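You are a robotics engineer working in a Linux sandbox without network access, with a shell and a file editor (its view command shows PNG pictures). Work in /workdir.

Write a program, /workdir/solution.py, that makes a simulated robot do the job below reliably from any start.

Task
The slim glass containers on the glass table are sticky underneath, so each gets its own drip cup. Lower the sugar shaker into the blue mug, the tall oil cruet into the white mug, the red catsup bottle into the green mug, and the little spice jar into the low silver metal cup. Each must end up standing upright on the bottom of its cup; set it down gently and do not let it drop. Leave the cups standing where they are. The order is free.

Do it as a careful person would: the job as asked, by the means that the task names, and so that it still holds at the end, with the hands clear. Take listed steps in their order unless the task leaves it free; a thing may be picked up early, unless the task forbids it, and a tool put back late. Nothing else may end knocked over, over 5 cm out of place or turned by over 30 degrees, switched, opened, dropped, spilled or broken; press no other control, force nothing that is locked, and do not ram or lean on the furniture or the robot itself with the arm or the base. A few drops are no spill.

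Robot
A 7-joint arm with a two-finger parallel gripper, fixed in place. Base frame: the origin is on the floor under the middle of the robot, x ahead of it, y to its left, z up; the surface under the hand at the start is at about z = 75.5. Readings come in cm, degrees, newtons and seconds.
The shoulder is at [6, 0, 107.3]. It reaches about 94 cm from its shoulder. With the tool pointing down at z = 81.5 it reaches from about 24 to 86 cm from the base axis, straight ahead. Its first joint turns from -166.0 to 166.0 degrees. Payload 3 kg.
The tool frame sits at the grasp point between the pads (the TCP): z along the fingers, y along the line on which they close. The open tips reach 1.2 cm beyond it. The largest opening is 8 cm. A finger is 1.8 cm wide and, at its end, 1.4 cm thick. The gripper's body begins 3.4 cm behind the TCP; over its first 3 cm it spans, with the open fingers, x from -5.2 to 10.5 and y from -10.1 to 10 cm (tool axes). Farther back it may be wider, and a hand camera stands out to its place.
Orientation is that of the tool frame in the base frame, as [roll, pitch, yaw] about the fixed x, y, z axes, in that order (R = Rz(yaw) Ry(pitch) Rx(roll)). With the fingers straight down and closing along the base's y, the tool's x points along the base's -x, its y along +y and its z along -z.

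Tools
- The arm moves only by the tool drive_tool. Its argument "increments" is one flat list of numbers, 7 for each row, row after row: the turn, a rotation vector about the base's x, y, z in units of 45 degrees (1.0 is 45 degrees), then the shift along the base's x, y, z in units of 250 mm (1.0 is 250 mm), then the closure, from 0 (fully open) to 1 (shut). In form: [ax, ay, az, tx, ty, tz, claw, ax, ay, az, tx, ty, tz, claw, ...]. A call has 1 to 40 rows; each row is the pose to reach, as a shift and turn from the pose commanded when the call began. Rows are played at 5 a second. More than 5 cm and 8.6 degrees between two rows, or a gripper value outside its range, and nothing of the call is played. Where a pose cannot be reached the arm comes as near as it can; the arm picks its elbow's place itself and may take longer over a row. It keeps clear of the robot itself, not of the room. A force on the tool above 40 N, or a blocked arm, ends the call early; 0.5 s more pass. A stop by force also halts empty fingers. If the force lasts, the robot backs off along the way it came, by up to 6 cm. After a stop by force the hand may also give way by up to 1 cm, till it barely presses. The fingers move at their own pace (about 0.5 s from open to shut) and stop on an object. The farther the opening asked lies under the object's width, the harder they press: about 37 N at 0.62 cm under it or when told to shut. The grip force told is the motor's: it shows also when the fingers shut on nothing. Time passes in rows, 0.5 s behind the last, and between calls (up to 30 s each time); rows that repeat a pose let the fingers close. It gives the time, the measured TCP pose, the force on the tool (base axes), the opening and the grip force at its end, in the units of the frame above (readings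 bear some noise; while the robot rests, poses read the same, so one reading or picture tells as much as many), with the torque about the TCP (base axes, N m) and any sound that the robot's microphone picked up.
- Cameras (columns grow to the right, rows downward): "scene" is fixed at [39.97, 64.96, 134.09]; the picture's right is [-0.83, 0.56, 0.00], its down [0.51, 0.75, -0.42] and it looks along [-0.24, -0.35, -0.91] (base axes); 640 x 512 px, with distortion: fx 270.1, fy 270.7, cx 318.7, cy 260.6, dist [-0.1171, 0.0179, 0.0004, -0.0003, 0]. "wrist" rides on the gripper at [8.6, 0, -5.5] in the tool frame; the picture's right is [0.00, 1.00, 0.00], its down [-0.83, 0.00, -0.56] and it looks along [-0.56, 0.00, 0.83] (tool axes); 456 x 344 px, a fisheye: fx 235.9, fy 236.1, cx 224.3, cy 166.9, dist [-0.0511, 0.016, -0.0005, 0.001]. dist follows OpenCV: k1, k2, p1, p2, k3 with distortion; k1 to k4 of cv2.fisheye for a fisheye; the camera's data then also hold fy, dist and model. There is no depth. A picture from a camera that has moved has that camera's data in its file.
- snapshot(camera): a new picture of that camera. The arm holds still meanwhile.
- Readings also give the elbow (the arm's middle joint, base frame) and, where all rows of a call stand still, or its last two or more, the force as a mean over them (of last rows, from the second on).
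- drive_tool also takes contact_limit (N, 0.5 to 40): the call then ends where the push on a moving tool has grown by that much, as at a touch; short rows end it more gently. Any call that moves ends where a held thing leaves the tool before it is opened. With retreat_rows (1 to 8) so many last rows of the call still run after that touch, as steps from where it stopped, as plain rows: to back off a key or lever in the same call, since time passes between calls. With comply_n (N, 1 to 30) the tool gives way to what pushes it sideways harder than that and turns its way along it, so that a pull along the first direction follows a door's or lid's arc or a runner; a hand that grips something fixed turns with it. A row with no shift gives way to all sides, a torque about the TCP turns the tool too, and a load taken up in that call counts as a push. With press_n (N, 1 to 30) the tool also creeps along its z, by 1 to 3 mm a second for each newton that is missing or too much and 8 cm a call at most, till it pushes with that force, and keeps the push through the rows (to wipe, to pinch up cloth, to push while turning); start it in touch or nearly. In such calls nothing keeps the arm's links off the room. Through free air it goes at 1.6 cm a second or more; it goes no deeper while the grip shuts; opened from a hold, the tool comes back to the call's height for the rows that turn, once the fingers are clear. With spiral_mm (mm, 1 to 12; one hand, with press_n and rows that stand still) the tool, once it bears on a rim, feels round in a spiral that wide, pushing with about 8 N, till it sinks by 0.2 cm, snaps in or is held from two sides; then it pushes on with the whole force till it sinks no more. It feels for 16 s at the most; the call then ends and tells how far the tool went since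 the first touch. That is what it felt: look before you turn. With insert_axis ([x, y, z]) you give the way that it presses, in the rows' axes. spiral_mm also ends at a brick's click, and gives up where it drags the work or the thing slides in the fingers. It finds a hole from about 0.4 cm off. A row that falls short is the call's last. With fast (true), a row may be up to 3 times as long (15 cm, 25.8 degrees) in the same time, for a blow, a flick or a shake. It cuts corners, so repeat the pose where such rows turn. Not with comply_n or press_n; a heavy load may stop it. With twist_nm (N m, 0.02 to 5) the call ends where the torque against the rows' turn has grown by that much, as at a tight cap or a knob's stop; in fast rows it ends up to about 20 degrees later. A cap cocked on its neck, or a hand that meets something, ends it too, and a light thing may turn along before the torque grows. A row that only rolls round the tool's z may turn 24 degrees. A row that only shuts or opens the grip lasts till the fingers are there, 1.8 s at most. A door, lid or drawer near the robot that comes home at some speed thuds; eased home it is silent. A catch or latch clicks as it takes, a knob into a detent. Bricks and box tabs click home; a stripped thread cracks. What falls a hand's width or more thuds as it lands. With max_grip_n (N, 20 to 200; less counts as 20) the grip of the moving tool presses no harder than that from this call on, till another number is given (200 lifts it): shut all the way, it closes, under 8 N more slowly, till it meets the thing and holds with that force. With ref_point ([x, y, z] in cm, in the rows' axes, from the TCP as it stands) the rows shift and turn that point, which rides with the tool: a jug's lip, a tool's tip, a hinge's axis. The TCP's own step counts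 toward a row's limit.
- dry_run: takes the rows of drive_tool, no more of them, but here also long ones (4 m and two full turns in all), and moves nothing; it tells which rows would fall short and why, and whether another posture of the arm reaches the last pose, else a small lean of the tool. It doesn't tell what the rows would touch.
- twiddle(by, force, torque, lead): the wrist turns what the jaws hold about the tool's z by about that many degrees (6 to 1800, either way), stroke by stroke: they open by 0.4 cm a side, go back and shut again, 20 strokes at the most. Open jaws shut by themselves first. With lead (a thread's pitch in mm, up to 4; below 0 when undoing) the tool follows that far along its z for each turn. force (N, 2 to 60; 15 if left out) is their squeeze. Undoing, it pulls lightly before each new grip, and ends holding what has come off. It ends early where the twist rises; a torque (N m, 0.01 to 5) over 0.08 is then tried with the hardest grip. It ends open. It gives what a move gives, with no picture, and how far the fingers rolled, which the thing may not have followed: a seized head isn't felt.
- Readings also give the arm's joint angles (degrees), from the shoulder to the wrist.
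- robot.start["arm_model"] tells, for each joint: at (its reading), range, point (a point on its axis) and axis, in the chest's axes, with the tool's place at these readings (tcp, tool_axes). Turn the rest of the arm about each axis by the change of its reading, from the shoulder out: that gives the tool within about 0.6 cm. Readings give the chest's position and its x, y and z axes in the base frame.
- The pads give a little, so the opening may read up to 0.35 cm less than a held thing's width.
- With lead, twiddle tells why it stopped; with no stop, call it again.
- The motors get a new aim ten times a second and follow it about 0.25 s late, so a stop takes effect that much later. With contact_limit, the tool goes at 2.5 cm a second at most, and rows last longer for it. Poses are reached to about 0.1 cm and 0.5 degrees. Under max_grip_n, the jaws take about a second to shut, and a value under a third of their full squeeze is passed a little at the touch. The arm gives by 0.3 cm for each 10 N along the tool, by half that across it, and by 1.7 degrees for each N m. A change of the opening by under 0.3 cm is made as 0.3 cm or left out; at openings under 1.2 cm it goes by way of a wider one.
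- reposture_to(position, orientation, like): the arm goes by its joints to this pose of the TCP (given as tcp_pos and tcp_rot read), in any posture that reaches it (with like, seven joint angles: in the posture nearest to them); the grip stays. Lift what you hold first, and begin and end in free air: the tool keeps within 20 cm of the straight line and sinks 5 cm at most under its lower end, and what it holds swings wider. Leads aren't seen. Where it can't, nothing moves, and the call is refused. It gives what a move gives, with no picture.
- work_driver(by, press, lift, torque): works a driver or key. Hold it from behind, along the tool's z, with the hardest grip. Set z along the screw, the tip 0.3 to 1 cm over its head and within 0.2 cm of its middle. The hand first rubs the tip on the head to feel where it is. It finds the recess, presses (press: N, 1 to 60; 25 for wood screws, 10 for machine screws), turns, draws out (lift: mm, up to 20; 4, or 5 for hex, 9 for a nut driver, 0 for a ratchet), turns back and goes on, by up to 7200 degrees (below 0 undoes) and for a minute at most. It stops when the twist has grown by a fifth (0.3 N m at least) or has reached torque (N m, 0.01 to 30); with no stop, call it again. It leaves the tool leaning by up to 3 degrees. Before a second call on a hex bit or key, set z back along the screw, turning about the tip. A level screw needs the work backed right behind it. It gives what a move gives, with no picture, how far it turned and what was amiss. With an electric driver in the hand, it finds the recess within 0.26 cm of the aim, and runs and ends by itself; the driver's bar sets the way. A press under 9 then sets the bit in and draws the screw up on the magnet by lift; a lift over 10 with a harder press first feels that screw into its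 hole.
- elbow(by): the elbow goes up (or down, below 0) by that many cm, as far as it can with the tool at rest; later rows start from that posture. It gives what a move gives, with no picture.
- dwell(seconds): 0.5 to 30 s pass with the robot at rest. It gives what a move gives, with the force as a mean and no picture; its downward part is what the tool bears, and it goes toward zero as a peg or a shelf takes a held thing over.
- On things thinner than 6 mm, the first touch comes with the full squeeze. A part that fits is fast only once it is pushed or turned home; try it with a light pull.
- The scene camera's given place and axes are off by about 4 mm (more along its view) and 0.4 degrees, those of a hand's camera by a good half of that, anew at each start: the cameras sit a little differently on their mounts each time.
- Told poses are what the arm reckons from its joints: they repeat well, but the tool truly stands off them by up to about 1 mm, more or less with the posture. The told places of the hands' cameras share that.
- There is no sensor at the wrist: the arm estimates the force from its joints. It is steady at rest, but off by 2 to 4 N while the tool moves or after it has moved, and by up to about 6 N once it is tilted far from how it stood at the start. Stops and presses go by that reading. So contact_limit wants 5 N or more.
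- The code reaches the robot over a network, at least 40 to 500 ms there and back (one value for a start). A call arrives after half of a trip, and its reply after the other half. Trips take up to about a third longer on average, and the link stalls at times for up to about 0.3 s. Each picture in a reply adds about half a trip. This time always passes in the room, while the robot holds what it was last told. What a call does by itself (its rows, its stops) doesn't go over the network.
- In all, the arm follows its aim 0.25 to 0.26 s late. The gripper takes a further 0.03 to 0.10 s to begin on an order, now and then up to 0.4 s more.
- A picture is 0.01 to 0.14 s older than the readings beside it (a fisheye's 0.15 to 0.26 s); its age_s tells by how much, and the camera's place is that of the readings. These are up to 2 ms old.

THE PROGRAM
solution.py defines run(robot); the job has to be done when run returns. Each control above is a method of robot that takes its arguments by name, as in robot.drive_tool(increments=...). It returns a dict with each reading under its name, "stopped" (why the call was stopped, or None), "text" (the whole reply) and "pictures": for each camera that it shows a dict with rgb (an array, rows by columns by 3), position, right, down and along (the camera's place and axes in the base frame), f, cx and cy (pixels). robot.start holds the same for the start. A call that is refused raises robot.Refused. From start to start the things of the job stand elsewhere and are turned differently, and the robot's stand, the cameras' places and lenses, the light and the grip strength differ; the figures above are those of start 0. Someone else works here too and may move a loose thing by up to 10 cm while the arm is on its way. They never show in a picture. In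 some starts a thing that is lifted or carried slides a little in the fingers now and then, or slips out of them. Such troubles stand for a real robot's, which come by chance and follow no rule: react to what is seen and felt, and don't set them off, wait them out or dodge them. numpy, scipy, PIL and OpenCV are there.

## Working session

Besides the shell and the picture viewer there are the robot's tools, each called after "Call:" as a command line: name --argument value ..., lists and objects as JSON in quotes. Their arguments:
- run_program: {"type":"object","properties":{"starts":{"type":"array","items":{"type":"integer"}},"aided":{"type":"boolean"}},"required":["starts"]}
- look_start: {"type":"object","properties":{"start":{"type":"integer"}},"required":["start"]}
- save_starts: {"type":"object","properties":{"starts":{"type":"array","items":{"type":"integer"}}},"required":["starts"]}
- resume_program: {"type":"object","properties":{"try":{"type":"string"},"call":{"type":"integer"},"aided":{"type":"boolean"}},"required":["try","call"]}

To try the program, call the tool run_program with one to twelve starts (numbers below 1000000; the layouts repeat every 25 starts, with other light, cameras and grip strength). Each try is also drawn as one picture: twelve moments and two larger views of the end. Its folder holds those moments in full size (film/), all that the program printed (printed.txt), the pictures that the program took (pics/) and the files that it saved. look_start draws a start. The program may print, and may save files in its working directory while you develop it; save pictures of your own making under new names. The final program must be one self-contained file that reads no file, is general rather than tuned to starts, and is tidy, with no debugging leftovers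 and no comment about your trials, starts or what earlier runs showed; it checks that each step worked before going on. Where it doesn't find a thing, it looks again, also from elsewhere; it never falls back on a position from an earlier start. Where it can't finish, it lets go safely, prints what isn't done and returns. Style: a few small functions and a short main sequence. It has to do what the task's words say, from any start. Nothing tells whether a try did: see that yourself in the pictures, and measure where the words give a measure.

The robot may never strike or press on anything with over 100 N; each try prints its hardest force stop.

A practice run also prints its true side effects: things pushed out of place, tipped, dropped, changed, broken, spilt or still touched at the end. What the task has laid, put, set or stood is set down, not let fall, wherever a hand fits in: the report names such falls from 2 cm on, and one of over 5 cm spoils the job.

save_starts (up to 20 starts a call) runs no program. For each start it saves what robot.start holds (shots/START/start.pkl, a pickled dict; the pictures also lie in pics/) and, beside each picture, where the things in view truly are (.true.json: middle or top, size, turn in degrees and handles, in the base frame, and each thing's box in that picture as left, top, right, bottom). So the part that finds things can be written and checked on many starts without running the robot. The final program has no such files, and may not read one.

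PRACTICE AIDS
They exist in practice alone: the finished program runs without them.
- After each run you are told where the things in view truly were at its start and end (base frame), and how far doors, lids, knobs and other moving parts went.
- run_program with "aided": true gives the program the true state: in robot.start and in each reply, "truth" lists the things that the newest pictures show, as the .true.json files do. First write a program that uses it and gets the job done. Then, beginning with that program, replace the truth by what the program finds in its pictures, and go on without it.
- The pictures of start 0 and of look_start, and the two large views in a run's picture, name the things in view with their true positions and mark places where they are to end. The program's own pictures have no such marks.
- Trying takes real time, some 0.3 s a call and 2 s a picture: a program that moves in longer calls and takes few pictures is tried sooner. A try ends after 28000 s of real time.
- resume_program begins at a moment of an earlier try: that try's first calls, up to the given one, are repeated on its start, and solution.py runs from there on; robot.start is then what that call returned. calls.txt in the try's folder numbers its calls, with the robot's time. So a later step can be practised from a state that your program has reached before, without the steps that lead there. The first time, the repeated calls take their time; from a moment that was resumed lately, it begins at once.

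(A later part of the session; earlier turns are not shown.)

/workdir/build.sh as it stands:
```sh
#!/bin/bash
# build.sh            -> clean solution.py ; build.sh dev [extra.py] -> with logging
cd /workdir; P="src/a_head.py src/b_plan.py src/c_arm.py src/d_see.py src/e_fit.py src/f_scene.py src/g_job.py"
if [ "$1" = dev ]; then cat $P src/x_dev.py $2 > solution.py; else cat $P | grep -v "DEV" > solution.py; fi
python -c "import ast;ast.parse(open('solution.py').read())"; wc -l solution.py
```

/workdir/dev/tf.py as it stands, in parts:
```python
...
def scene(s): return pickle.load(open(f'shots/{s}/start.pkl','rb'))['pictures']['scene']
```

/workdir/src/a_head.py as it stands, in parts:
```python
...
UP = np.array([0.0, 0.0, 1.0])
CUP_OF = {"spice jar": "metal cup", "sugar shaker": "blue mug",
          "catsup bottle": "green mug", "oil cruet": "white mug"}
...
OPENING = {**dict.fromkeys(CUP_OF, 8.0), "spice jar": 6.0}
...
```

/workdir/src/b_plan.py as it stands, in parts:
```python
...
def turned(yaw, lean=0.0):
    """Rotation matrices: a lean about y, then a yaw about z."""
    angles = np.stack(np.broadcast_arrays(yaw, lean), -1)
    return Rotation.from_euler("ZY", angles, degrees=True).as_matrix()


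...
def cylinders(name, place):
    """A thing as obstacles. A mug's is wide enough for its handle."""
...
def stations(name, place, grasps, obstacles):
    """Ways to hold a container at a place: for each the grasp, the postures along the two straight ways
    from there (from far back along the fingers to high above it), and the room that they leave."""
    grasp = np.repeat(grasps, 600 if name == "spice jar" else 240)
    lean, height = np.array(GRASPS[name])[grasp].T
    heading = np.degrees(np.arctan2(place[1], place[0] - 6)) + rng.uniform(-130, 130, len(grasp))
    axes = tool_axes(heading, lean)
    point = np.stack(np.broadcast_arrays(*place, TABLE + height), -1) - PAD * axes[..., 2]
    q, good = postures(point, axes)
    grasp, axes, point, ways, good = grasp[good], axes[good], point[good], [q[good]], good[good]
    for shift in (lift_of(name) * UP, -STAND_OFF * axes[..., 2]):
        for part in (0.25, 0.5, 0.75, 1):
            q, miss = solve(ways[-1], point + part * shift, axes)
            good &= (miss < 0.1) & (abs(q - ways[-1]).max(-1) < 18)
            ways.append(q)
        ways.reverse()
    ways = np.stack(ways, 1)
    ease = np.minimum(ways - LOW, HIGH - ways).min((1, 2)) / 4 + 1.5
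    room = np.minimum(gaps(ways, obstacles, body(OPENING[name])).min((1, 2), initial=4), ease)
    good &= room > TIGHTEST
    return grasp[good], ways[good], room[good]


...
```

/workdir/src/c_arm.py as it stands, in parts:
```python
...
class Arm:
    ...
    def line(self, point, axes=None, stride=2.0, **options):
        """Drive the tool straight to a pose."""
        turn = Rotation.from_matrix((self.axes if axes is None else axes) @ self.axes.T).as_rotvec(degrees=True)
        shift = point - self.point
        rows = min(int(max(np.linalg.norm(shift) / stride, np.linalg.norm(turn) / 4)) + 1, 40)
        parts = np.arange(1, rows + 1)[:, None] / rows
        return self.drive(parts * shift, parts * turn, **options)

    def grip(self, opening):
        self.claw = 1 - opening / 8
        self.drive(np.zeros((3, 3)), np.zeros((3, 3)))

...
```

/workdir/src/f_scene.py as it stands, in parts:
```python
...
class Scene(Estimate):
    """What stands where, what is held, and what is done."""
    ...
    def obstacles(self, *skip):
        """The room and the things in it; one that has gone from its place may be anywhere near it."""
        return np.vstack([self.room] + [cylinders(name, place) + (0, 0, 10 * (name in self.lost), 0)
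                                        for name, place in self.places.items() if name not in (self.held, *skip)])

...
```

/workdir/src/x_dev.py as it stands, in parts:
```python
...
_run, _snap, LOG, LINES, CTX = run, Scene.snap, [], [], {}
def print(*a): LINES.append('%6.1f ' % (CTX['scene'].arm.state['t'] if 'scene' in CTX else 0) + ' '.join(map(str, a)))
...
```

```bash
cd /workdir; sed -i 's/600 if name == "spice jar" else 240/1000 if name == "spice jar" else 240/' src/b_plan.py
cat > src/x_evt.py <<'EOF'

import zlib
FINAL_SURVEY = False
def HOOK(robot):
    global take, deliver
    g = np.random.default_rng(zlib.crc32(robot.start['pictures']['wrist']['rgb'].tobytes()))
    plan = dict(zip(CUP_OF, g.permutation(['thing', 'cup', 'slip', 'swing', 'slide', 'other'])))
    _take, _deliver = take, deliver
    def nudge(scene, n, lo, hi):
        for _ in range(200):
            d = g.uniform(lo, hi) * turned(g.uniform(0, 360))[:2, 0]; p = scene.pose[n][:2] + d
            o = scene.obstacles(n)[1:]
            if (np.hypot(*(o[:, :2] - p).T) - o[:, 2]).min() > 3.5: break
        scene.pose[n][:2] = p; print('EVENT believe', n, 'off', d)
    _plan = plan_job
    def plan_job2(places, fixed, todo):
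        out = _plan(places, fixed, todo); scene = CTX['scene']; name = out[0]; kind = plan.get(name)
        if kind in ('thing', 'cup', 'other'):
            n = name if kind == 'thing' else CUP_OF[name] if kind == 'cup' else min((k for k in places if k not in (name, CUP_OF[name]) and k not in scene.done and k not in [CUP_OF[d] for d in scene.done]), key=lambda k: np.hypot(*(places[k] - places[name])), default=name)
            nudge(scene, n, 1.5, 4 if kind == 'other' else 7); plan.pop(name)
            if kind != 'other': places[n] = scene.pose[n][:2].copy(); out = _plan(places, np.vstack([fixed] + [cylinders(CUP_OF[k], places[CUP_OF[k]]) for k in ()]), todo)
        return out
    globals()['plan_job'] = plan_job2
    _g = Scene.grasp
    def grasp2(scene, name, *a):
        _g(scene, name, *a); kind = plan.get(name); arm = scene.arm; P = scene.pose[name]
        if kind == 'slip':
            plan.pop(name); print('EVENT slip', name); arm.line(arm.point + 0.8 * UP); arm.grip(OPENING[name])
            arm.line(arm.point + dict(spi=3.5, sug=4, cat=3.5, oil=0)[name[:3]] * UP - (name[:3] == 'oil') * 4 * arm.axes[:, 2]); arm.claw = 1
        if kind == 'swing':
            plan.pop(name); a = g.choice([-1, 1]) * g.uniform(1, 1.8); P[:3] += a * np.cross(arm.axes[:, 1], UP); print('EVENT foot off', name, a)
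        if kind == 'slide':
            plan.pop(name); a = g.uniform(.5, 1.5); P[2] += a; print('EVENT slide', name, a)
    Scene.grasp = grasp2
    return robot
EOF
python - <<'EOF'
s=open('/workdir/dev/fake2.py').read()
print('ok')
EOF
./build.sh dev; OMP_NUM_THREADS=1 python dev/fake2.py 4; grep -c tap /tmp/log.txt;  ./build.sh dev src/x_evt.py; OMP_NUM_THREADS=1 python dev/fake2.py 4 | cut -c1-200
```

```text
ok
1003 solution.py
 touches 4 wall 31
4 t 213 [('sug', 0, 3.4), ('spi', 15, 0.2), ('oil', 80, 3.4), ('cat', 0, 4.0)]  incup []
0
1038 solution.py
  28.9 EVENT believe blue mug off [3.95 3.41]
  69.9 EVENT believe catsup bottle off [-0.4  -1.59]
 142.3 EVENT slip oil cruet
 198.0 EVENT foot off catsup bottle 1.592532580103498 touches 4 wall 40
4 t 226 [('sug', 0, 3.4), ('spi', 15, 0.2), ('oil', 80, 3.4), ('cat', 0, 4.0)]  incup []
```

Call:
run_program --starts '[101,102,103,107,108,109,110,111,115,118,119,122]'

```text
start 101: the program ran to its end; ended at 581 s after 349 calls; force stops 0; side effects: none; picture: runs/021_start101/film.png
truly, at the start (base frame, cm): sugar shaker middle [38.5, 8.3, 82.2], turned 43.0 degrees; spice jar middle [23.1, 56.4, 80.5], turned -21.0 degrees; grounds cup top [75.8, 56.0, 75.9], turned -156.0 degrees; oil cruet middle [28.0, 31.7, 86.5], turned 135.0 degrees; mug top [64.6, 37.2, 76.1], turned -119.0 degrees; catsup bottle middle [26.9, 41.0, 86.1], turned 135.0 degrees; mug top [42.3, 43.8, 76.1], turned -38.0 degrees; cruet stopper middle [28.0, 31.7, 100.8], turned 135.0 degrees; mug middle [43.5, 42.9, 80.3], turned -38.0 degrees
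truly, at the end (base frame, cm): sugar shaker middle [55.0, 15.6, 82.8], turned 64.0 degrees; spice jar middle [75.9, 56.0, 80.9], turned 36.0 degrees; grounds cup top [75.8, 56.0, 75.9], turned -156.0 degrees; oil cruet middle [64.7, 37.2, 87.1], turned 96.0 degrees; catsup bottle middle [42.3, 43.9, 86.7], turned 107.0 degrees
truly, parts that move: glass cleaner bottle trigger turns from 0 (shut) to 20 (open) degrees: -0 at the start, -0 to -0 on the way, -0 at the end
  72.9 EVENT foot off sugar shaker 1.580212768394409
 134.9 Setback: the sugar shaker did not go into the blue mug.
 180.1 EVENT slip spice jar
 184.9 Setback: the spice jar did not come up.
 387.1 EVENT slide oil cruet 0.6741870706663957
 422.3 EVENT believe green mug off [-6.12 -0.32]
 448.7 Setback: the green mug cannot be seen where expected. touches 14 wall 1946

start 102: the program ran to its end; ended at 1249 s after 558 calls; force stops 0; side effects: glass shaker is still touched; glass shaker cap is still touched; picture: runs/021_start102/film.png
truly, at the start (base frame, cm): sugar shaker middle [78.0, -4.6, 82.2], turned 40.0 degrees; mug top [75.8, 10.9, 76.1], turned 5.0 degrees; spice jar middle [39.6, 24.0, 80.5], turned 112.0 degrees; grounds cup top [67.0, 55.9, 75.9], turned -41.0 degrees; oil cruet middle [60.8, 4.7, 86.5], turned -43.0 degrees; mug top [81.9, 24.2, 76.1], turned 147.0 degrees; catsup bottle middle [45.0, 13.0, 86.1], turned -180.0 degrees; mug top [61.4, 20.7, 76.1], turned 112.0 degrees; cruet stopper middle [60.8, 4.7, 100.8], turned -43.0 degrees; shaker cap middle [78.0, -4.6, 88.5], turned 40.0 degrees
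truly, at the end (base frame, cm): sugar shaker middle [72.3, 39.1, 95.5], turned 172.0 degrees; spice jar middle [39.6, 24.0, 80.5], turned 112.0 degrees; grounds cup top [67.0, 55.9, 75.9], turned -41.0 degrees; oil cruet middle [82.0, 24.2, 87.1], turned -68.0 degrees; catsup bottle middle [45.0, 13.0, 86.1], turned -180.0 degrees; shaker cap middle [72.8, 38.7, 101.7], turned 172.0 degrees; mug middle [80.6, 25.1, 80.3], turned 147.0 degrees; tin cup middle [67.0, 55.9, 78.5], turned -41.0 degrees; mug middle [60.8, 22.1, 80.3], turned 112.0 degrees; mug middle [77.2, 11.2, 80.3], turned 7.0 degrees; onion middle [99.0, 63.0, 79.5], turned -40.0 degrees; quilted mat middle [105.9, 26.9, 75.7], its own corners [[90.4, 48.3, 75.8], [92.1, 6.1, 75.7], [120.7, 6.2, 75.0], [119.1, 48.3, 75.7]], 100% lying open
  39.0 EVENT believe green mug off [ 0.28 -1.96]
 161.0 EVENT foot off sugar shaker -1.111226519696097
 273.6 Setback: the sugar shaker did not go into the blue mug.
 299.9 Setback: the sugar shaker could not be put back there.
 357.6 Setback: the sugar shaker could not be put back there.
 398.2 Setback: the green mug cannot be seen where expected.
 440.1 Setback: the sugar shaker could not be put back there.
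 466.2 Setback: the sugar shaker could not be put back there.
 493.5 Setback: the sugar shaker could not be put back there.
 519.5 Setback: the sugar shaker could not be put back there.
 545.9 Setback: the sugar shaker could not be put back there.
 572.1 Setback: the sugar shaker could not be put back there.
 599.0 Setback: the sugar shaker could not be put back there.
 651.7 Setback: the sugar shaker could not be put back there.
 677.5 Setback: the sugar shaker could not be put back there.
 717.8 Setback: the sugar shaker could not be put back there.
 745.1 Setback: the sugar shaker could not be put back there.
 771.4 Setback: the sugar shaker could not be put back there.
 797.9 Setback: the sugar shaker could not be put back there.
 823.9 Setback: the sugar shaker could not be put back there.
 874.5 Setback: the sugar shaker could not be put back there.
 929.3 Setback: the sugar shaker could not be put back there.
 968.5 Setback: the sugar shaker could not be put back there.
1024.1 Setback: the sugar shaker could not be put back there.
1050.8 Setback: the sugar shaker could not be put back there.
1077.4 Setback: the sugar shaker could not be put back there.
1103.7 Setback: the sugar shaker could not be put back there.
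1168.0 Setback: the sugar shaker could not be put back there.
1193.2 Setback: the sugar shaker could not be put back there.
1246.9 Setback: the sugar shaker could not be put back there.
1248.3 Setback: there is no free way.
1248.3 The spice jar is NOT in the metal cup.
1248.3 The sugar shaker is NOT in the blue mug.
1248.3 The catsup bottle is NOT in the green mug. touches 35 wall 5115

start 103: the program ran to its end; ended at 777 s after 472 calls; force stops 0; side effects: none; picture: runs/021_start103/film.png
truly, at the start (base frame, cm): sugar shaker middle [45.8, 40.5, 82.2], turned 31.0 degrees; spice jar middle [14.4, 61.8, 80.5], turned 87.0 degrees; grounds cup top [56.9, 60.8, 75.9], turned -2.0 degrees; oil cruet middle [37.0, 46.0, 86.5], turned -163.0 degrees; mug top [35.6, 57.4, 76.1], turned 87.0 degrees; catsup bottle middle [20.0, 48.0, 86.1], turned 180.0 degrees; mug top [26.0, 65.0, 76.1], turned 180.0 degrees; cruet stopper middle [37.0, 46.0, 100.8], turned -163.0 degrees; shaker cap middle [45.8, 40.5, 88.5], turned 31.0 degrees; mug middle [35.7, 58.9, 80.3], turned 87.0 degrees; mug middle [24.5, 65.0, 80.3], turned 180.0 degrees; mug middle [58.9, 44.1, 80.3], turned 5.0 degrees; tin cup middle [56.9, 60.8, 78.5], turned -2.0 degrees
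truly, at the end (base frame, cm): sugar shaker middle [57.4, 44.0, 82.8], turned 26.0 degrees; spice jar middle [56.9, 60.8, 80.9], turned 89.0 degrees; oil cruet middle [35.6, 57.4, 87.1], turned -155.0 degrees; catsup bottle middle [26.0, 65.0, 86.7], turned -146.0 degrees; cruet stopper middle [35.6, 57.4, 101.4], turned -155.0 degrees; shaker cap middle [57.4, 44.0, 89.1], turned 26.0 degrees
  33.4 EVENT believe spice jar off [-1.49  1.94]
 129.0 Setback: the spice jar cannot be seen where expected.
 202.4 EVENT slide oil cruet 1.4791026500718618
 209.2 Setback: the white mug cannot be seen where expected.
 313.8 Setback: the white mug cannot be seen where expected.
 453.9 EVENT believe spice jar off [-3.2   3.43]
 474.2 Setback: the spice jar cannot be seen where expected.
 593.7 EVENT foot off sugar shaker 1.5361004170962858
 654.6 Setback: the sugar shaker did not go into the blue mug.
 684.2 Setback: the sugar shaker cannot be seen where expected. touches 15 wall 2564

start 107: the program ran to its end; ended at 434 s after 242 calls; force stops 0; side effects: none; picture: runs/021_start107/film.png
truly, at the start (base frame, cm): sugar shaker middle [39.4, 18.2, 82.2], turned -31.0 degrees; spice jar middle [54.3, 64.9, 80.5], turned 112.0 degrees; grounds cup top [89.9, 18.9, 75.9], turned 15.0 degrees; oil cruet middle [67.4, 34.3, 86.5], turned -171.0 degrees; catsup bottle middle [53.0, 55.0, 86.1], turned 90.0 degrees; mug top [70.0, 49.0, 76.1], turned 90.0 degrees; shaker cap middle [39.4, 18.2, 88.5], turned -31.0 degrees
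truly, at the end (base frame, cm): sugar shaker middle [64.8, 16.9, 82.8], turned -43.0 degrees; spice jar middle [90.8, 18.8, 80.9], turned 122.0 degrees; grounds cup top [90.2, 18.9, 75.9], turned 14.0 degrees; oil cruet middle [57.1, 40.3, 87.1], turned -162.0 degrees; catsup bottle middle [70.0, 49.1, 86.9], turned 94.0 degrees; cruet stopper middle [57.1, 40.3, 101.4], turned -162.0 degrees
  70.4 EVENT slip sugar shaker
  76.1 Setback: the sugar shaker did not come up.
 152.3 EVENT slide oil cruet 1.084979464611859
 235.5 EVENT believe spice jar off [1.45 2.95]
 254.1 Setback: the spice jar cannot be seen where expected.
 381.0 EVENT foot off spice jar 1.086152925419364 touches 4 wall 1403

start 108: the program ran to its end; ended at 456 s after 281 calls; force stops 0; side effects: none; picture: runs/021_start108/film.png
truly, at the start (base frame, cm): sugar shaker middle [47.6, 15.2, 82.2], turned -15.0 degrees; spice jar middle [23.3, 55.4, 80.5], turned 92.0 degrees; grounds cup top [74.6, 50.4, 75.9], turned 22.0 degrees; oil cruet middle [35.6, 21.4, 86.5], turned 178.0 degrees; mug top [39.9, 35.9, 76.1], turned -58.0 degrees; catsup bottle middle [26.9, 41.0, 86.1], turned 135.0 degrees; mug top [43.1, 48.8, 76.1], turned 135.0 degrees; cruet stopper middle [35.6, 21.4, 100.8], turned 178.0 degrees; mug middle [40.7, 34.6, 80.3], turned -58.0 degrees; shaker cap middle [47.6, 15.2, 88.5], turned -15.0 degrees; mug middle [42.0, 49.9, 80.3], turned 135.0 degrees; mug middle [56.5, 29.2, 80.3], turned -21.0 degrees
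truly, at the end (base frame, cm): sugar shaker middle [55.0, 29.8, 82.8], turned 10.0 degrees; spice jar middle [75.4, 51.7, 80.9], turned 57.0 degrees; grounds cup top [75.1, 51.2, 75.9], turned 21.0 degrees; oil cruet middle [39.9, 35.9, 87.1], turned -151.0 degrees; catsup bottle middle [43.1, 48.8, 86.7], turned 137.0 degrees; mug top [43.1, 48.8, 76.1], turned 135.0 degrees; cruet stopper middle [39.9, 35.9, 101.4], turned -151.0 degrees
  67.4 EVENT slide catsup bottle 0.6378029638130707
  98.2 EVENT believe white mug off [1.12 1.77]
 122.2 EVENT foot off spice jar 1.4414463332035823
 203.5 Setback: the white mug cannot be seen where expected.
 353.5 EVENT slip sugar shaker
 358.7 Setback: the sugar shaker did not come up. touches 6 wall 1690

start 109: the program ran to its end; ended at 498 s after 282 calls; force stops 0; side effects: none; picture: runs/021_start109/film.png
truly, at the start (base frame, cm): sugar shaker middle [41.1, 39.2, 82.2], turned 120.0 degrees; mug top [57.6, 60.9, 76.1], turned -127.0 degrees; spice jar middle [13.8, 60.1, 80.5], turned 143.0 degrees; grounds cup top [46.3, 81.0, 75.9], turned -63.0 degrees; oil cruet middle [51.8, 38.7, 86.5], turned 20.0 degrees; mug top [38.4, 50.6, 76.1], turned 142.0 degrees; catsup bottle middle [20.0, 48.0, 86.1], turned 180.0 degrees; mug top [26.0, 65.0, 76.1], turned 180.0 degrees; shaker cap middle [41.1, 39.2, 88.5], turned 120.0 degrees; cruet stopper middle [51.8, 38.7, 100.8], turned 20.0 degrees; mug middle [37.2, 51.5, 80.3], turned 142.0 degrees; mug middle [24.5, 65.0, 80.3], turned 180.0 degrees
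truly, at the end (base frame, cm): sugar shaker middle [57.5, 60.9, 82.8], turned -161.0 degrees; mug top [57.6, 60.9, 76.1], turned -127.0 degrees; spice jar middle [46.3, 80.9, 80.9], turned -147.0 degrees; grounds cup top [46.3, 81.0, 75.9], turned -63.0 degrees; oil cruet middle [38.3, 50.5, 87.1], turned 39.0 degrees; catsup bottle middle [26.0, 65.0, 86.7], turned 178.0 degrees; cruet stopper middle [38.3, 50.5, 101.4], turned 39.0 degrees
  70.0 EVENT slip catsup bottle
  75.6 Setback: the catsup bottle did not come up.
 194.6 EVENT slide spice jar 1.0669477654187058
 246.8 EVENT believe blue mug off [ 1.71 -1.28]
 263.9 Setback: the blue mug cannot be seen where expected.
 367.6 EVENT believe oil cruet off [-1.25 -2.4 ]
 379.5 Setback: the oil cruet cannot be seen where expected. touches 4 wall 1597

start 110: the program ran to its end; ended at 662 s after 330 calls; force stops 0; side effects: none; picture: runs/021_start110/film.png
truly, at the start (base frame, cm): sugar shaker middle [27.4, 33.5, 82.2], turned 147.0 degrees; mug top [48.2, 48.2, 76.1], turned 84.0 degrees; spice jar middle [3.6, 46.7, 80.5], turned 40.0 degrees; grounds cup top [40.5, 71.3, 75.9], turned 22.0 degrees; oil cruet middle [16.5, 34.0, 86.5], turned -3.0 degrees; mug top [33.9, 48.2, 76.1], turned -130.0 degrees; catsup bottle middle [15.0, 43.0, 86.1], turned 180.0 degrees; mug top [19.4, 54.7, 76.1], turned 151.0 degrees; cruet stopper middle [16.5, 34.0, 100.8], turned -3.0 degrees; shaker cap middle [27.4, 33.5, 88.5], turned 147.0 degrees; mug middle [32.9, 47.0, 80.3], turned -130.0 degrees; mug middle [18.1, 55.5, 80.3], turned 151.0 degrees; mug middle [48.4, 49.7, 80.3], turned 84.0 degrees; tin cup middle [40.5, 71.3, 78.5], turned 22.0 degrees
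truly, at the end (base frame, cm): sugar shaker middle [48.1, 48.1, 82.8], turned 145.0 degrees; spice jar middle [40.4, 71.4, 80.9], turned 131.0 degrees; oil cruet middle [33.9, 48.3, 87.1], turned -40.0 degrees; catsup bottle middle [19.4, 54.7, 86.7], turned -175.0 degrees; cruet stopper middle [33.9, 48.3, 101.4], turned -40.0 degrees
  87.4 EVENT slip sugar shaker
  93.9 Setback: the sugar shaker did not come up.
 130.9 EVENT believe metal cup off [-3.04  5.11]
 277.6 Setback: the metal cup cannot be seen where expected.
 479.4 EVENT slide oil cruet 1.296541955340394
 512.2 EVENT believe catsup bottle off [ 4.08 -0.86]
 528.8 Setback: the catsup bottle cannot be seen where expected. touches 5 wall 2032

start 111: the program ran to its end; ended at 529 s after 311 calls; force stops 0; side effects: none; picture: runs/021_start111/film.png
truly, at the start (base frame, cm): sugar shaker middle [31.7, 40.2, 82.2], turned 2.0 degrees; mug top [67.5, 21.4, 76.1], turned 43.0 degrees; spice jar middle [45.1, 68.9, 80.5], turned 4.0 degrees; grounds cup top [87.6, 20.8, 75.9], turned -168.0 degrees; oil cruet middle [39.9, 22.7, 86.5], turned -57.0 degrees; mug top [52.6, 40.2, 76.1], turned 71.0 degrees; catsup bottle middle [48.0, 60.0, 86.1], turned 90.0 degrees; mug top [65.0, 54.0, 76.1], turned 90.0 degrees; shaker cap middle [31.7, 40.2, 88.5], turned 2.0 degrees; cruet stopper middle [39.9, 22.7, 100.8], turned -57.0 degrees; mug middle [53.1, 41.7, 80.3], turned 71.0 degrees
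truly, at the end (base frame, cm): sugar shaker middle [67.6, 21.5, 82.8], turned -31.0 degrees; mug top [67.5, 21.4, 76.1], turned 43.0 degrees; spice jar middle [87.6, 20.9, 80.9], turned 10.0 degrees; grounds cup top [87.6, 20.8, 75.9], turned -169.0 degrees; oil cruet middle [52.8, 40.4, 87.1], turned -31.0 degrees; mug top [52.6, 40.2, 76.1], turned 71.0 degrees; catsup bottle middle [64.9, 54.1, 86.7], turned 91.0 degrees; mug top [64.9, 54.1, 76.1], turned 90.0 degrees; cruet stopper middle [52.8, 40.4, 101.4], turned -31.0 degrees
truly, parts that move: glass cleaner bottle trigger turns from 0 (shut) to 20 (open) degrees: -0 at the start, -0 to -0 on the way, -0 at the end
  31.6 EVENT believe blue mug off [-3.63  5.48]
  76.9 Setback: the blue mug cannot be seen where expected.
 196.4 EVENT believe catsup bottle off [-1.45  1.38]
 210.1 Setback: the catsup bottle cannot be seen where expected.
 353.6 EVENT slip oil cruet
 359.0 Setback: the oil cruet did not come up.
 476.9 EVENT slide spice jar 1.4365904019911304 touches 5 wall 1853

start 115: the program ran to its end; ended at 597 s after 294 calls; force stops 0; side effects: none; picture: runs/021_start115/film.png
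truly, at the start (base frame, cm): sugar shaker middle [51.7, 18.3, 82.2], turned 94.0 degrees; spice jar middle [19.2, 50.1, 80.5], turned -100.0 degrees; grounds cup top [77.8, 49.1, 75.9], turned 133.0 degrees; oil cruet middle [26.2, 29.8, 86.5], turned -159.0 degrees; mug top [51.5, 33.6, 76.1], turned -25.0 degrees; catsup bottle middle [26.9, 41.0, 86.1], turned 135.0 degrees; mug top [35.4, 48.1, 76.1], turned 45.0 degrees; cruet stopper middle [26.2, 29.8, 100.8], turned -159.0 degrees; mug middle [36.4, 49.2, 80.3], turned 45.0 degrees; mug middle [39.8, 26.7, 80.3], turned 67.0 degrees
truly, at the end (base frame, cm): sugar shaker middle [39.1, 25.4, 82.8], turned 111.0 degrees; spice jar middle [77.8, 49.1, 80.9], turned -79.0 degrees; grounds cup top [77.8, 49.1, 75.9], turned 133.0 degrees; oil cruet middle [51.4, 33.7, 87.1], turned -175.0 degrees; catsup bottle middle [35.2, 48.2, 86.7], turned 117.0 degrees; cruet stopper middle [51.4, 33.7, 101.4], turned -175.0 degrees
  40.9 EVENT believe catsup bottle off [-0.56 -1.48]
  88.2 Setback: the catsup bottle cannot be seen where expected.
 239.5 EVENT slip spice jar
 245.5 Setback: the spice jar did not come up.
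 409.8 EVENT slide oil cruet 1.18164146121241
 451.8 EVENT believe blue mug off [-4.8  -1.63]
 466.7 Setback: the blue mug cannot be seen where expected. touches 4 wall 1802

start 118: the program ran to its end; ended at 572 s after 362 calls; force stops 0; side effects: none; picture: runs/021_start118/film.png
truly, at the start (base frame, cm): sugar shaker middle [45.8, 14.6, 82.2], turned 93.0 degrees; spice jar middle [34.2, 68.5, 80.5], turned 123.0 degrees; grounds cup top [77.9, 49.7, 75.9], turned -44.0 degrees; oil cruet middle [37.9, 35.6, 86.5], turned -109.0 degrees; mug top [49.8, 42.1, 76.1], turned -143.0 degrees; catsup bottle middle [33.9, 48.1, 86.1], turned 135.0 degrees; mug top [50.2, 55.9, 76.1], turned 135.0 degrees; shaker cap middle [45.8, 14.6, 88.5], turned 93.0 degrees; cruet stopper middle [37.9, 35.6, 100.8], turned -109.0 degrees; mug middle [55.7, 23.1, 80.3], turned -101.0 degrees; shopping list middle [60.1, 2.1, 75.6], its own corners [[67.5, 2.2, 75.5], [56.5, 8.6, 75.5], [52.7, 2.0, 75.5], [63.7, -4.3, 75.5]], 100% lying open; mug middle [48.5, 41.2, 80.3], turned -143.0 degrees
truly, at the end (base frame, cm): sugar shaker middle [56.0, 24.6, 82.8], turned 101.0 degrees; mug top [56.0, 24.6, 76.1], turned -101.0 degrees; spice jar middle [77.9, 49.7, 80.9], turned 123.0 degrees; grounds cup top [77.9, 49.7, 75.9], turned -44.0 degrees; oil cruet middle [49.9, 42.3, 87.1], turned -133.0 degrees; catsup bottle middle [50.2, 55.9, 86.7], turned 133.0 degrees; shaker cap middle [56.0, 24.6, 89.1], turned 101.0 degrees
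  74.5 EVENT slip oil cruet
  79.9 Setback: the oil cruet did not come up.
 184.9 EVENT believe sugar shaker off [-1.66 -0.21]
 202.6 Setback: the sugar shaker cannot be seen where expected.
 313.4 EVENT foot off catsup bottle 1.3088285403216358
 368.6 Setback: the catsup bottle did not go into the green mug.
 398.4 Setback: the catsup bottle cannot be seen where expected.
 521.9 EVENT slide spice jar 1.0843574208314712 touches 13 wall 1870

start 119: the program ran to its end; ended at 635 s after 407 calls; force stops 0; side effects: none; picture: runs/021_start119/film.png
truly, at the start (base frame, cm): sugar shaker middle [43.8, 9.4, 82.2], turned 74.0 degrees; mug top [51.1, 45.0, 76.1], turned 38.0 degrees; spice jar middle [26.7, 69.1, 80.5], turned 113.0 degrees; grounds cup top [75.8, 47.5, 75.9], turned 118.0 degrees; oil cruet middle [31.5, 38.0, 86.5], turned -80.0 degrees; mug top [57.7, 36.6, 76.1], turned -42.0 degrees; catsup bottle middle [26.9, 48.1, 86.1], turned 135.0 degrees; mug top [36.6, 52.3, 76.1], turned 135.0 degrees; shaker cap middle [43.8, 9.4, 88.5], turned 74.0 degrees; shopping list middle [53.0, 2.1, 75.6], its own corners [[60.4, 2.2, 75.5], [49.4, 8.6, 75.5], [45.6, 2.0, 75.5], [56.6, -4.3, 75.5]], 100% lying open; cruet stopper middle [31.5, 38.0, 100.8], turned -80.0 degrees; mug middle [58.8, 35.6, 80.3], turned -42.0 degrees; mug middle [52.3, 45.9, 80.3], turned 38.0 degrees; quilted mat middle [79.8, 14.8, 75.7], its own corners [[83.9, 40.9, 75.8], [55.3, 9.9, 75.7], [75.5, -10.3, 75.0], [104.2, 20.6, 75.7]], 100% lying open
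truly, at the end (base frame, cm): sugar shaker middle [50.9, 45.0, 82.8], turned 103.0 degrees; spice jar middle [75.8, 47.6, 80.9], turned 102.0 degrees; grounds cup top [75.8, 47.5, 75.9], turned 118.0 degrees; oil cruet middle [57.6, 36.7, 87.1], turned -107.0 degrees; catsup bottle middle [36.5, 52.3, 86.7], turned 136.0 degrees; mug top [36.5, 52.3, 76.1], turned 135.0 degrees
  31.1 EVENT believe white mug off [-2.12 -2.65]
 105.4 Setback: the white mug cannot be seen where expected.
 170.2 EVENT slip catsup bottle
 175.5 Setback: the catsup bottle did not come up.
 298.9 EVENT believe spice jar off [1.89 0.79]
 312.2 Setback: the spice jar cannot be seen where expected.
 442.0 EVENT foot off oil cruet 1.6927857335318843
 503.0 Setback: the oil cruet did not go into the white mug.
 537.3 Setback: the oil cruet cannot be seen where expected. touches 13 wall 2208

start 122: the program ran to its end; ended at 765 s after 427 calls; force stops 0; side effects: oil cruet stopper on the floor; oil cruet stopper was pushed out of place; oil cruet stopper came off; oil cruet stopper was dropped, not set down; picture: runs/021_start122/film.png
truly, at the start (base frame, cm): sugar shaker middle [44.2, 30.8, 82.2], turned 33.0 degrees; spice jar middle [13.0, 59.4, 80.5], turned 137.0 degrees; grounds cup top [44.6, 75.3, 75.9], turned -172.0 degrees; oil cruet middle [56.0, 38.3, 86.5], turned -5.0 degrees; mug top [37.7, 49.7, 76.1], turned 80.0 degrees; catsup bottle middle [20.0, 48.0, 86.1], turned -180.0 degrees; mug top [26.0, 65.0, 76.1], turned 180.0 degrees; mug middle [24.4, 65.0, 80.3], turned 180.0 degrees; mug middle [38.0, 51.2, 80.3], turned 80.0 degrees; shaker cap middle [44.2, 30.8, 88.5], turned 33.0 degrees
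truly, at the end (base frame, cm): sugar shaker middle [52.6, 54.4, 82.8], turned 28.0 degrees; spice jar middle [44.6, 75.3, 80.9], turned -131.0 degrees; grounds cup top [44.6, 75.3, 75.9], turned -172.0 degrees; oil cruet middle [37.6, 49.6, 87.1], turned 29.0 degrees; catsup bottle middle [26.0, 65.0, 87.0], turned -174.0 degrees
  76.4 EVENT slide catsup bottle 1.0151436135100353
 115.4 EVENT believe blue mug off [6.12 2.55]
 133.1 Setback: the blue mug cannot be seen where expected.
 268.6 EVENT slip spice jar
 273.8 Setback: the spice jar did not come up.
 419.0 EVENT foot off oil cruet -1.5102280180183292
 484.5 Setback: the oil cruet did not go into the white mug.
 524.4 Setback: the fingers did not close on the oil cruet.
 607.0 EVENT sound 8, 5.31, 139.49]
joints allow a turn about the tool's z of: [160.0, -160.0]
chest position: [-0.02, 0.0, 107.31]
chest axes: [[1.0, 0.0, 0.0], [0.0, 1.0, 0.0], [0.0, 0.0, 1.0]]
heard: thud, thud, thud
 637.7 Setback: the oil cruet cannot be seen where expected.
 710.7 Setback: the oil cruet cannot be seen where expected.
 764.4 The oil cruet is NOT in the white mug. touches 13 wall 2747
```

```bash
cd /workdir; ls; ls runs | tail -30; wc -l src/*.py; cat build.sh
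```

```text
build.sh
dev
pics
runs
shots
solution.py
src
start0
016_start48
017_start38
018_start51
018_start52
018_start53
019_start1004
019_start123446
019_start2014
019_start234562
019_start3020
019_start345613
019_start40000
019_start456723
019_start50005
019_start567816
019_start60017
019_start70006
020_start345613
021_start101
021_start102
021_start103
021_start107
021_start108
021_start109
021_start110
021_start111
021_start115
021_start118
021_start119
021_start122
   44 src/a_head.py
  292 src/b_plan.py
   61 src/c_arm.py
  181 src/d_see.py
   74 src/e_fit.py
  145 src/f_scene.py
  166 src/g_job.py
  111 src/x_aided.py
   40 src/x_dev.py
   35 src/x_evt.py
   11 src/x_ins.py
    2 src/x_places.py
   23 src/x_tap.py
 1185 total
#!/bin/bash
# build.sh            -> clean solution.py ; build.sh dev [extra.py] -> with logging
cd /workdir; P="src/a_head.py src/b_plan.py src/c_arm.py src/d_see.py src/e_fit.py src/f_scene.py src/g_job.py"
if [ "$1" = dev ]; then cat $P src/x_dev.py $2 > solution.py; else cat $P | grep -v "DEV" > solution.py; fi
python -c "import ast;ast.parse(open('solution.py').read())"; wc -l solution.py
```

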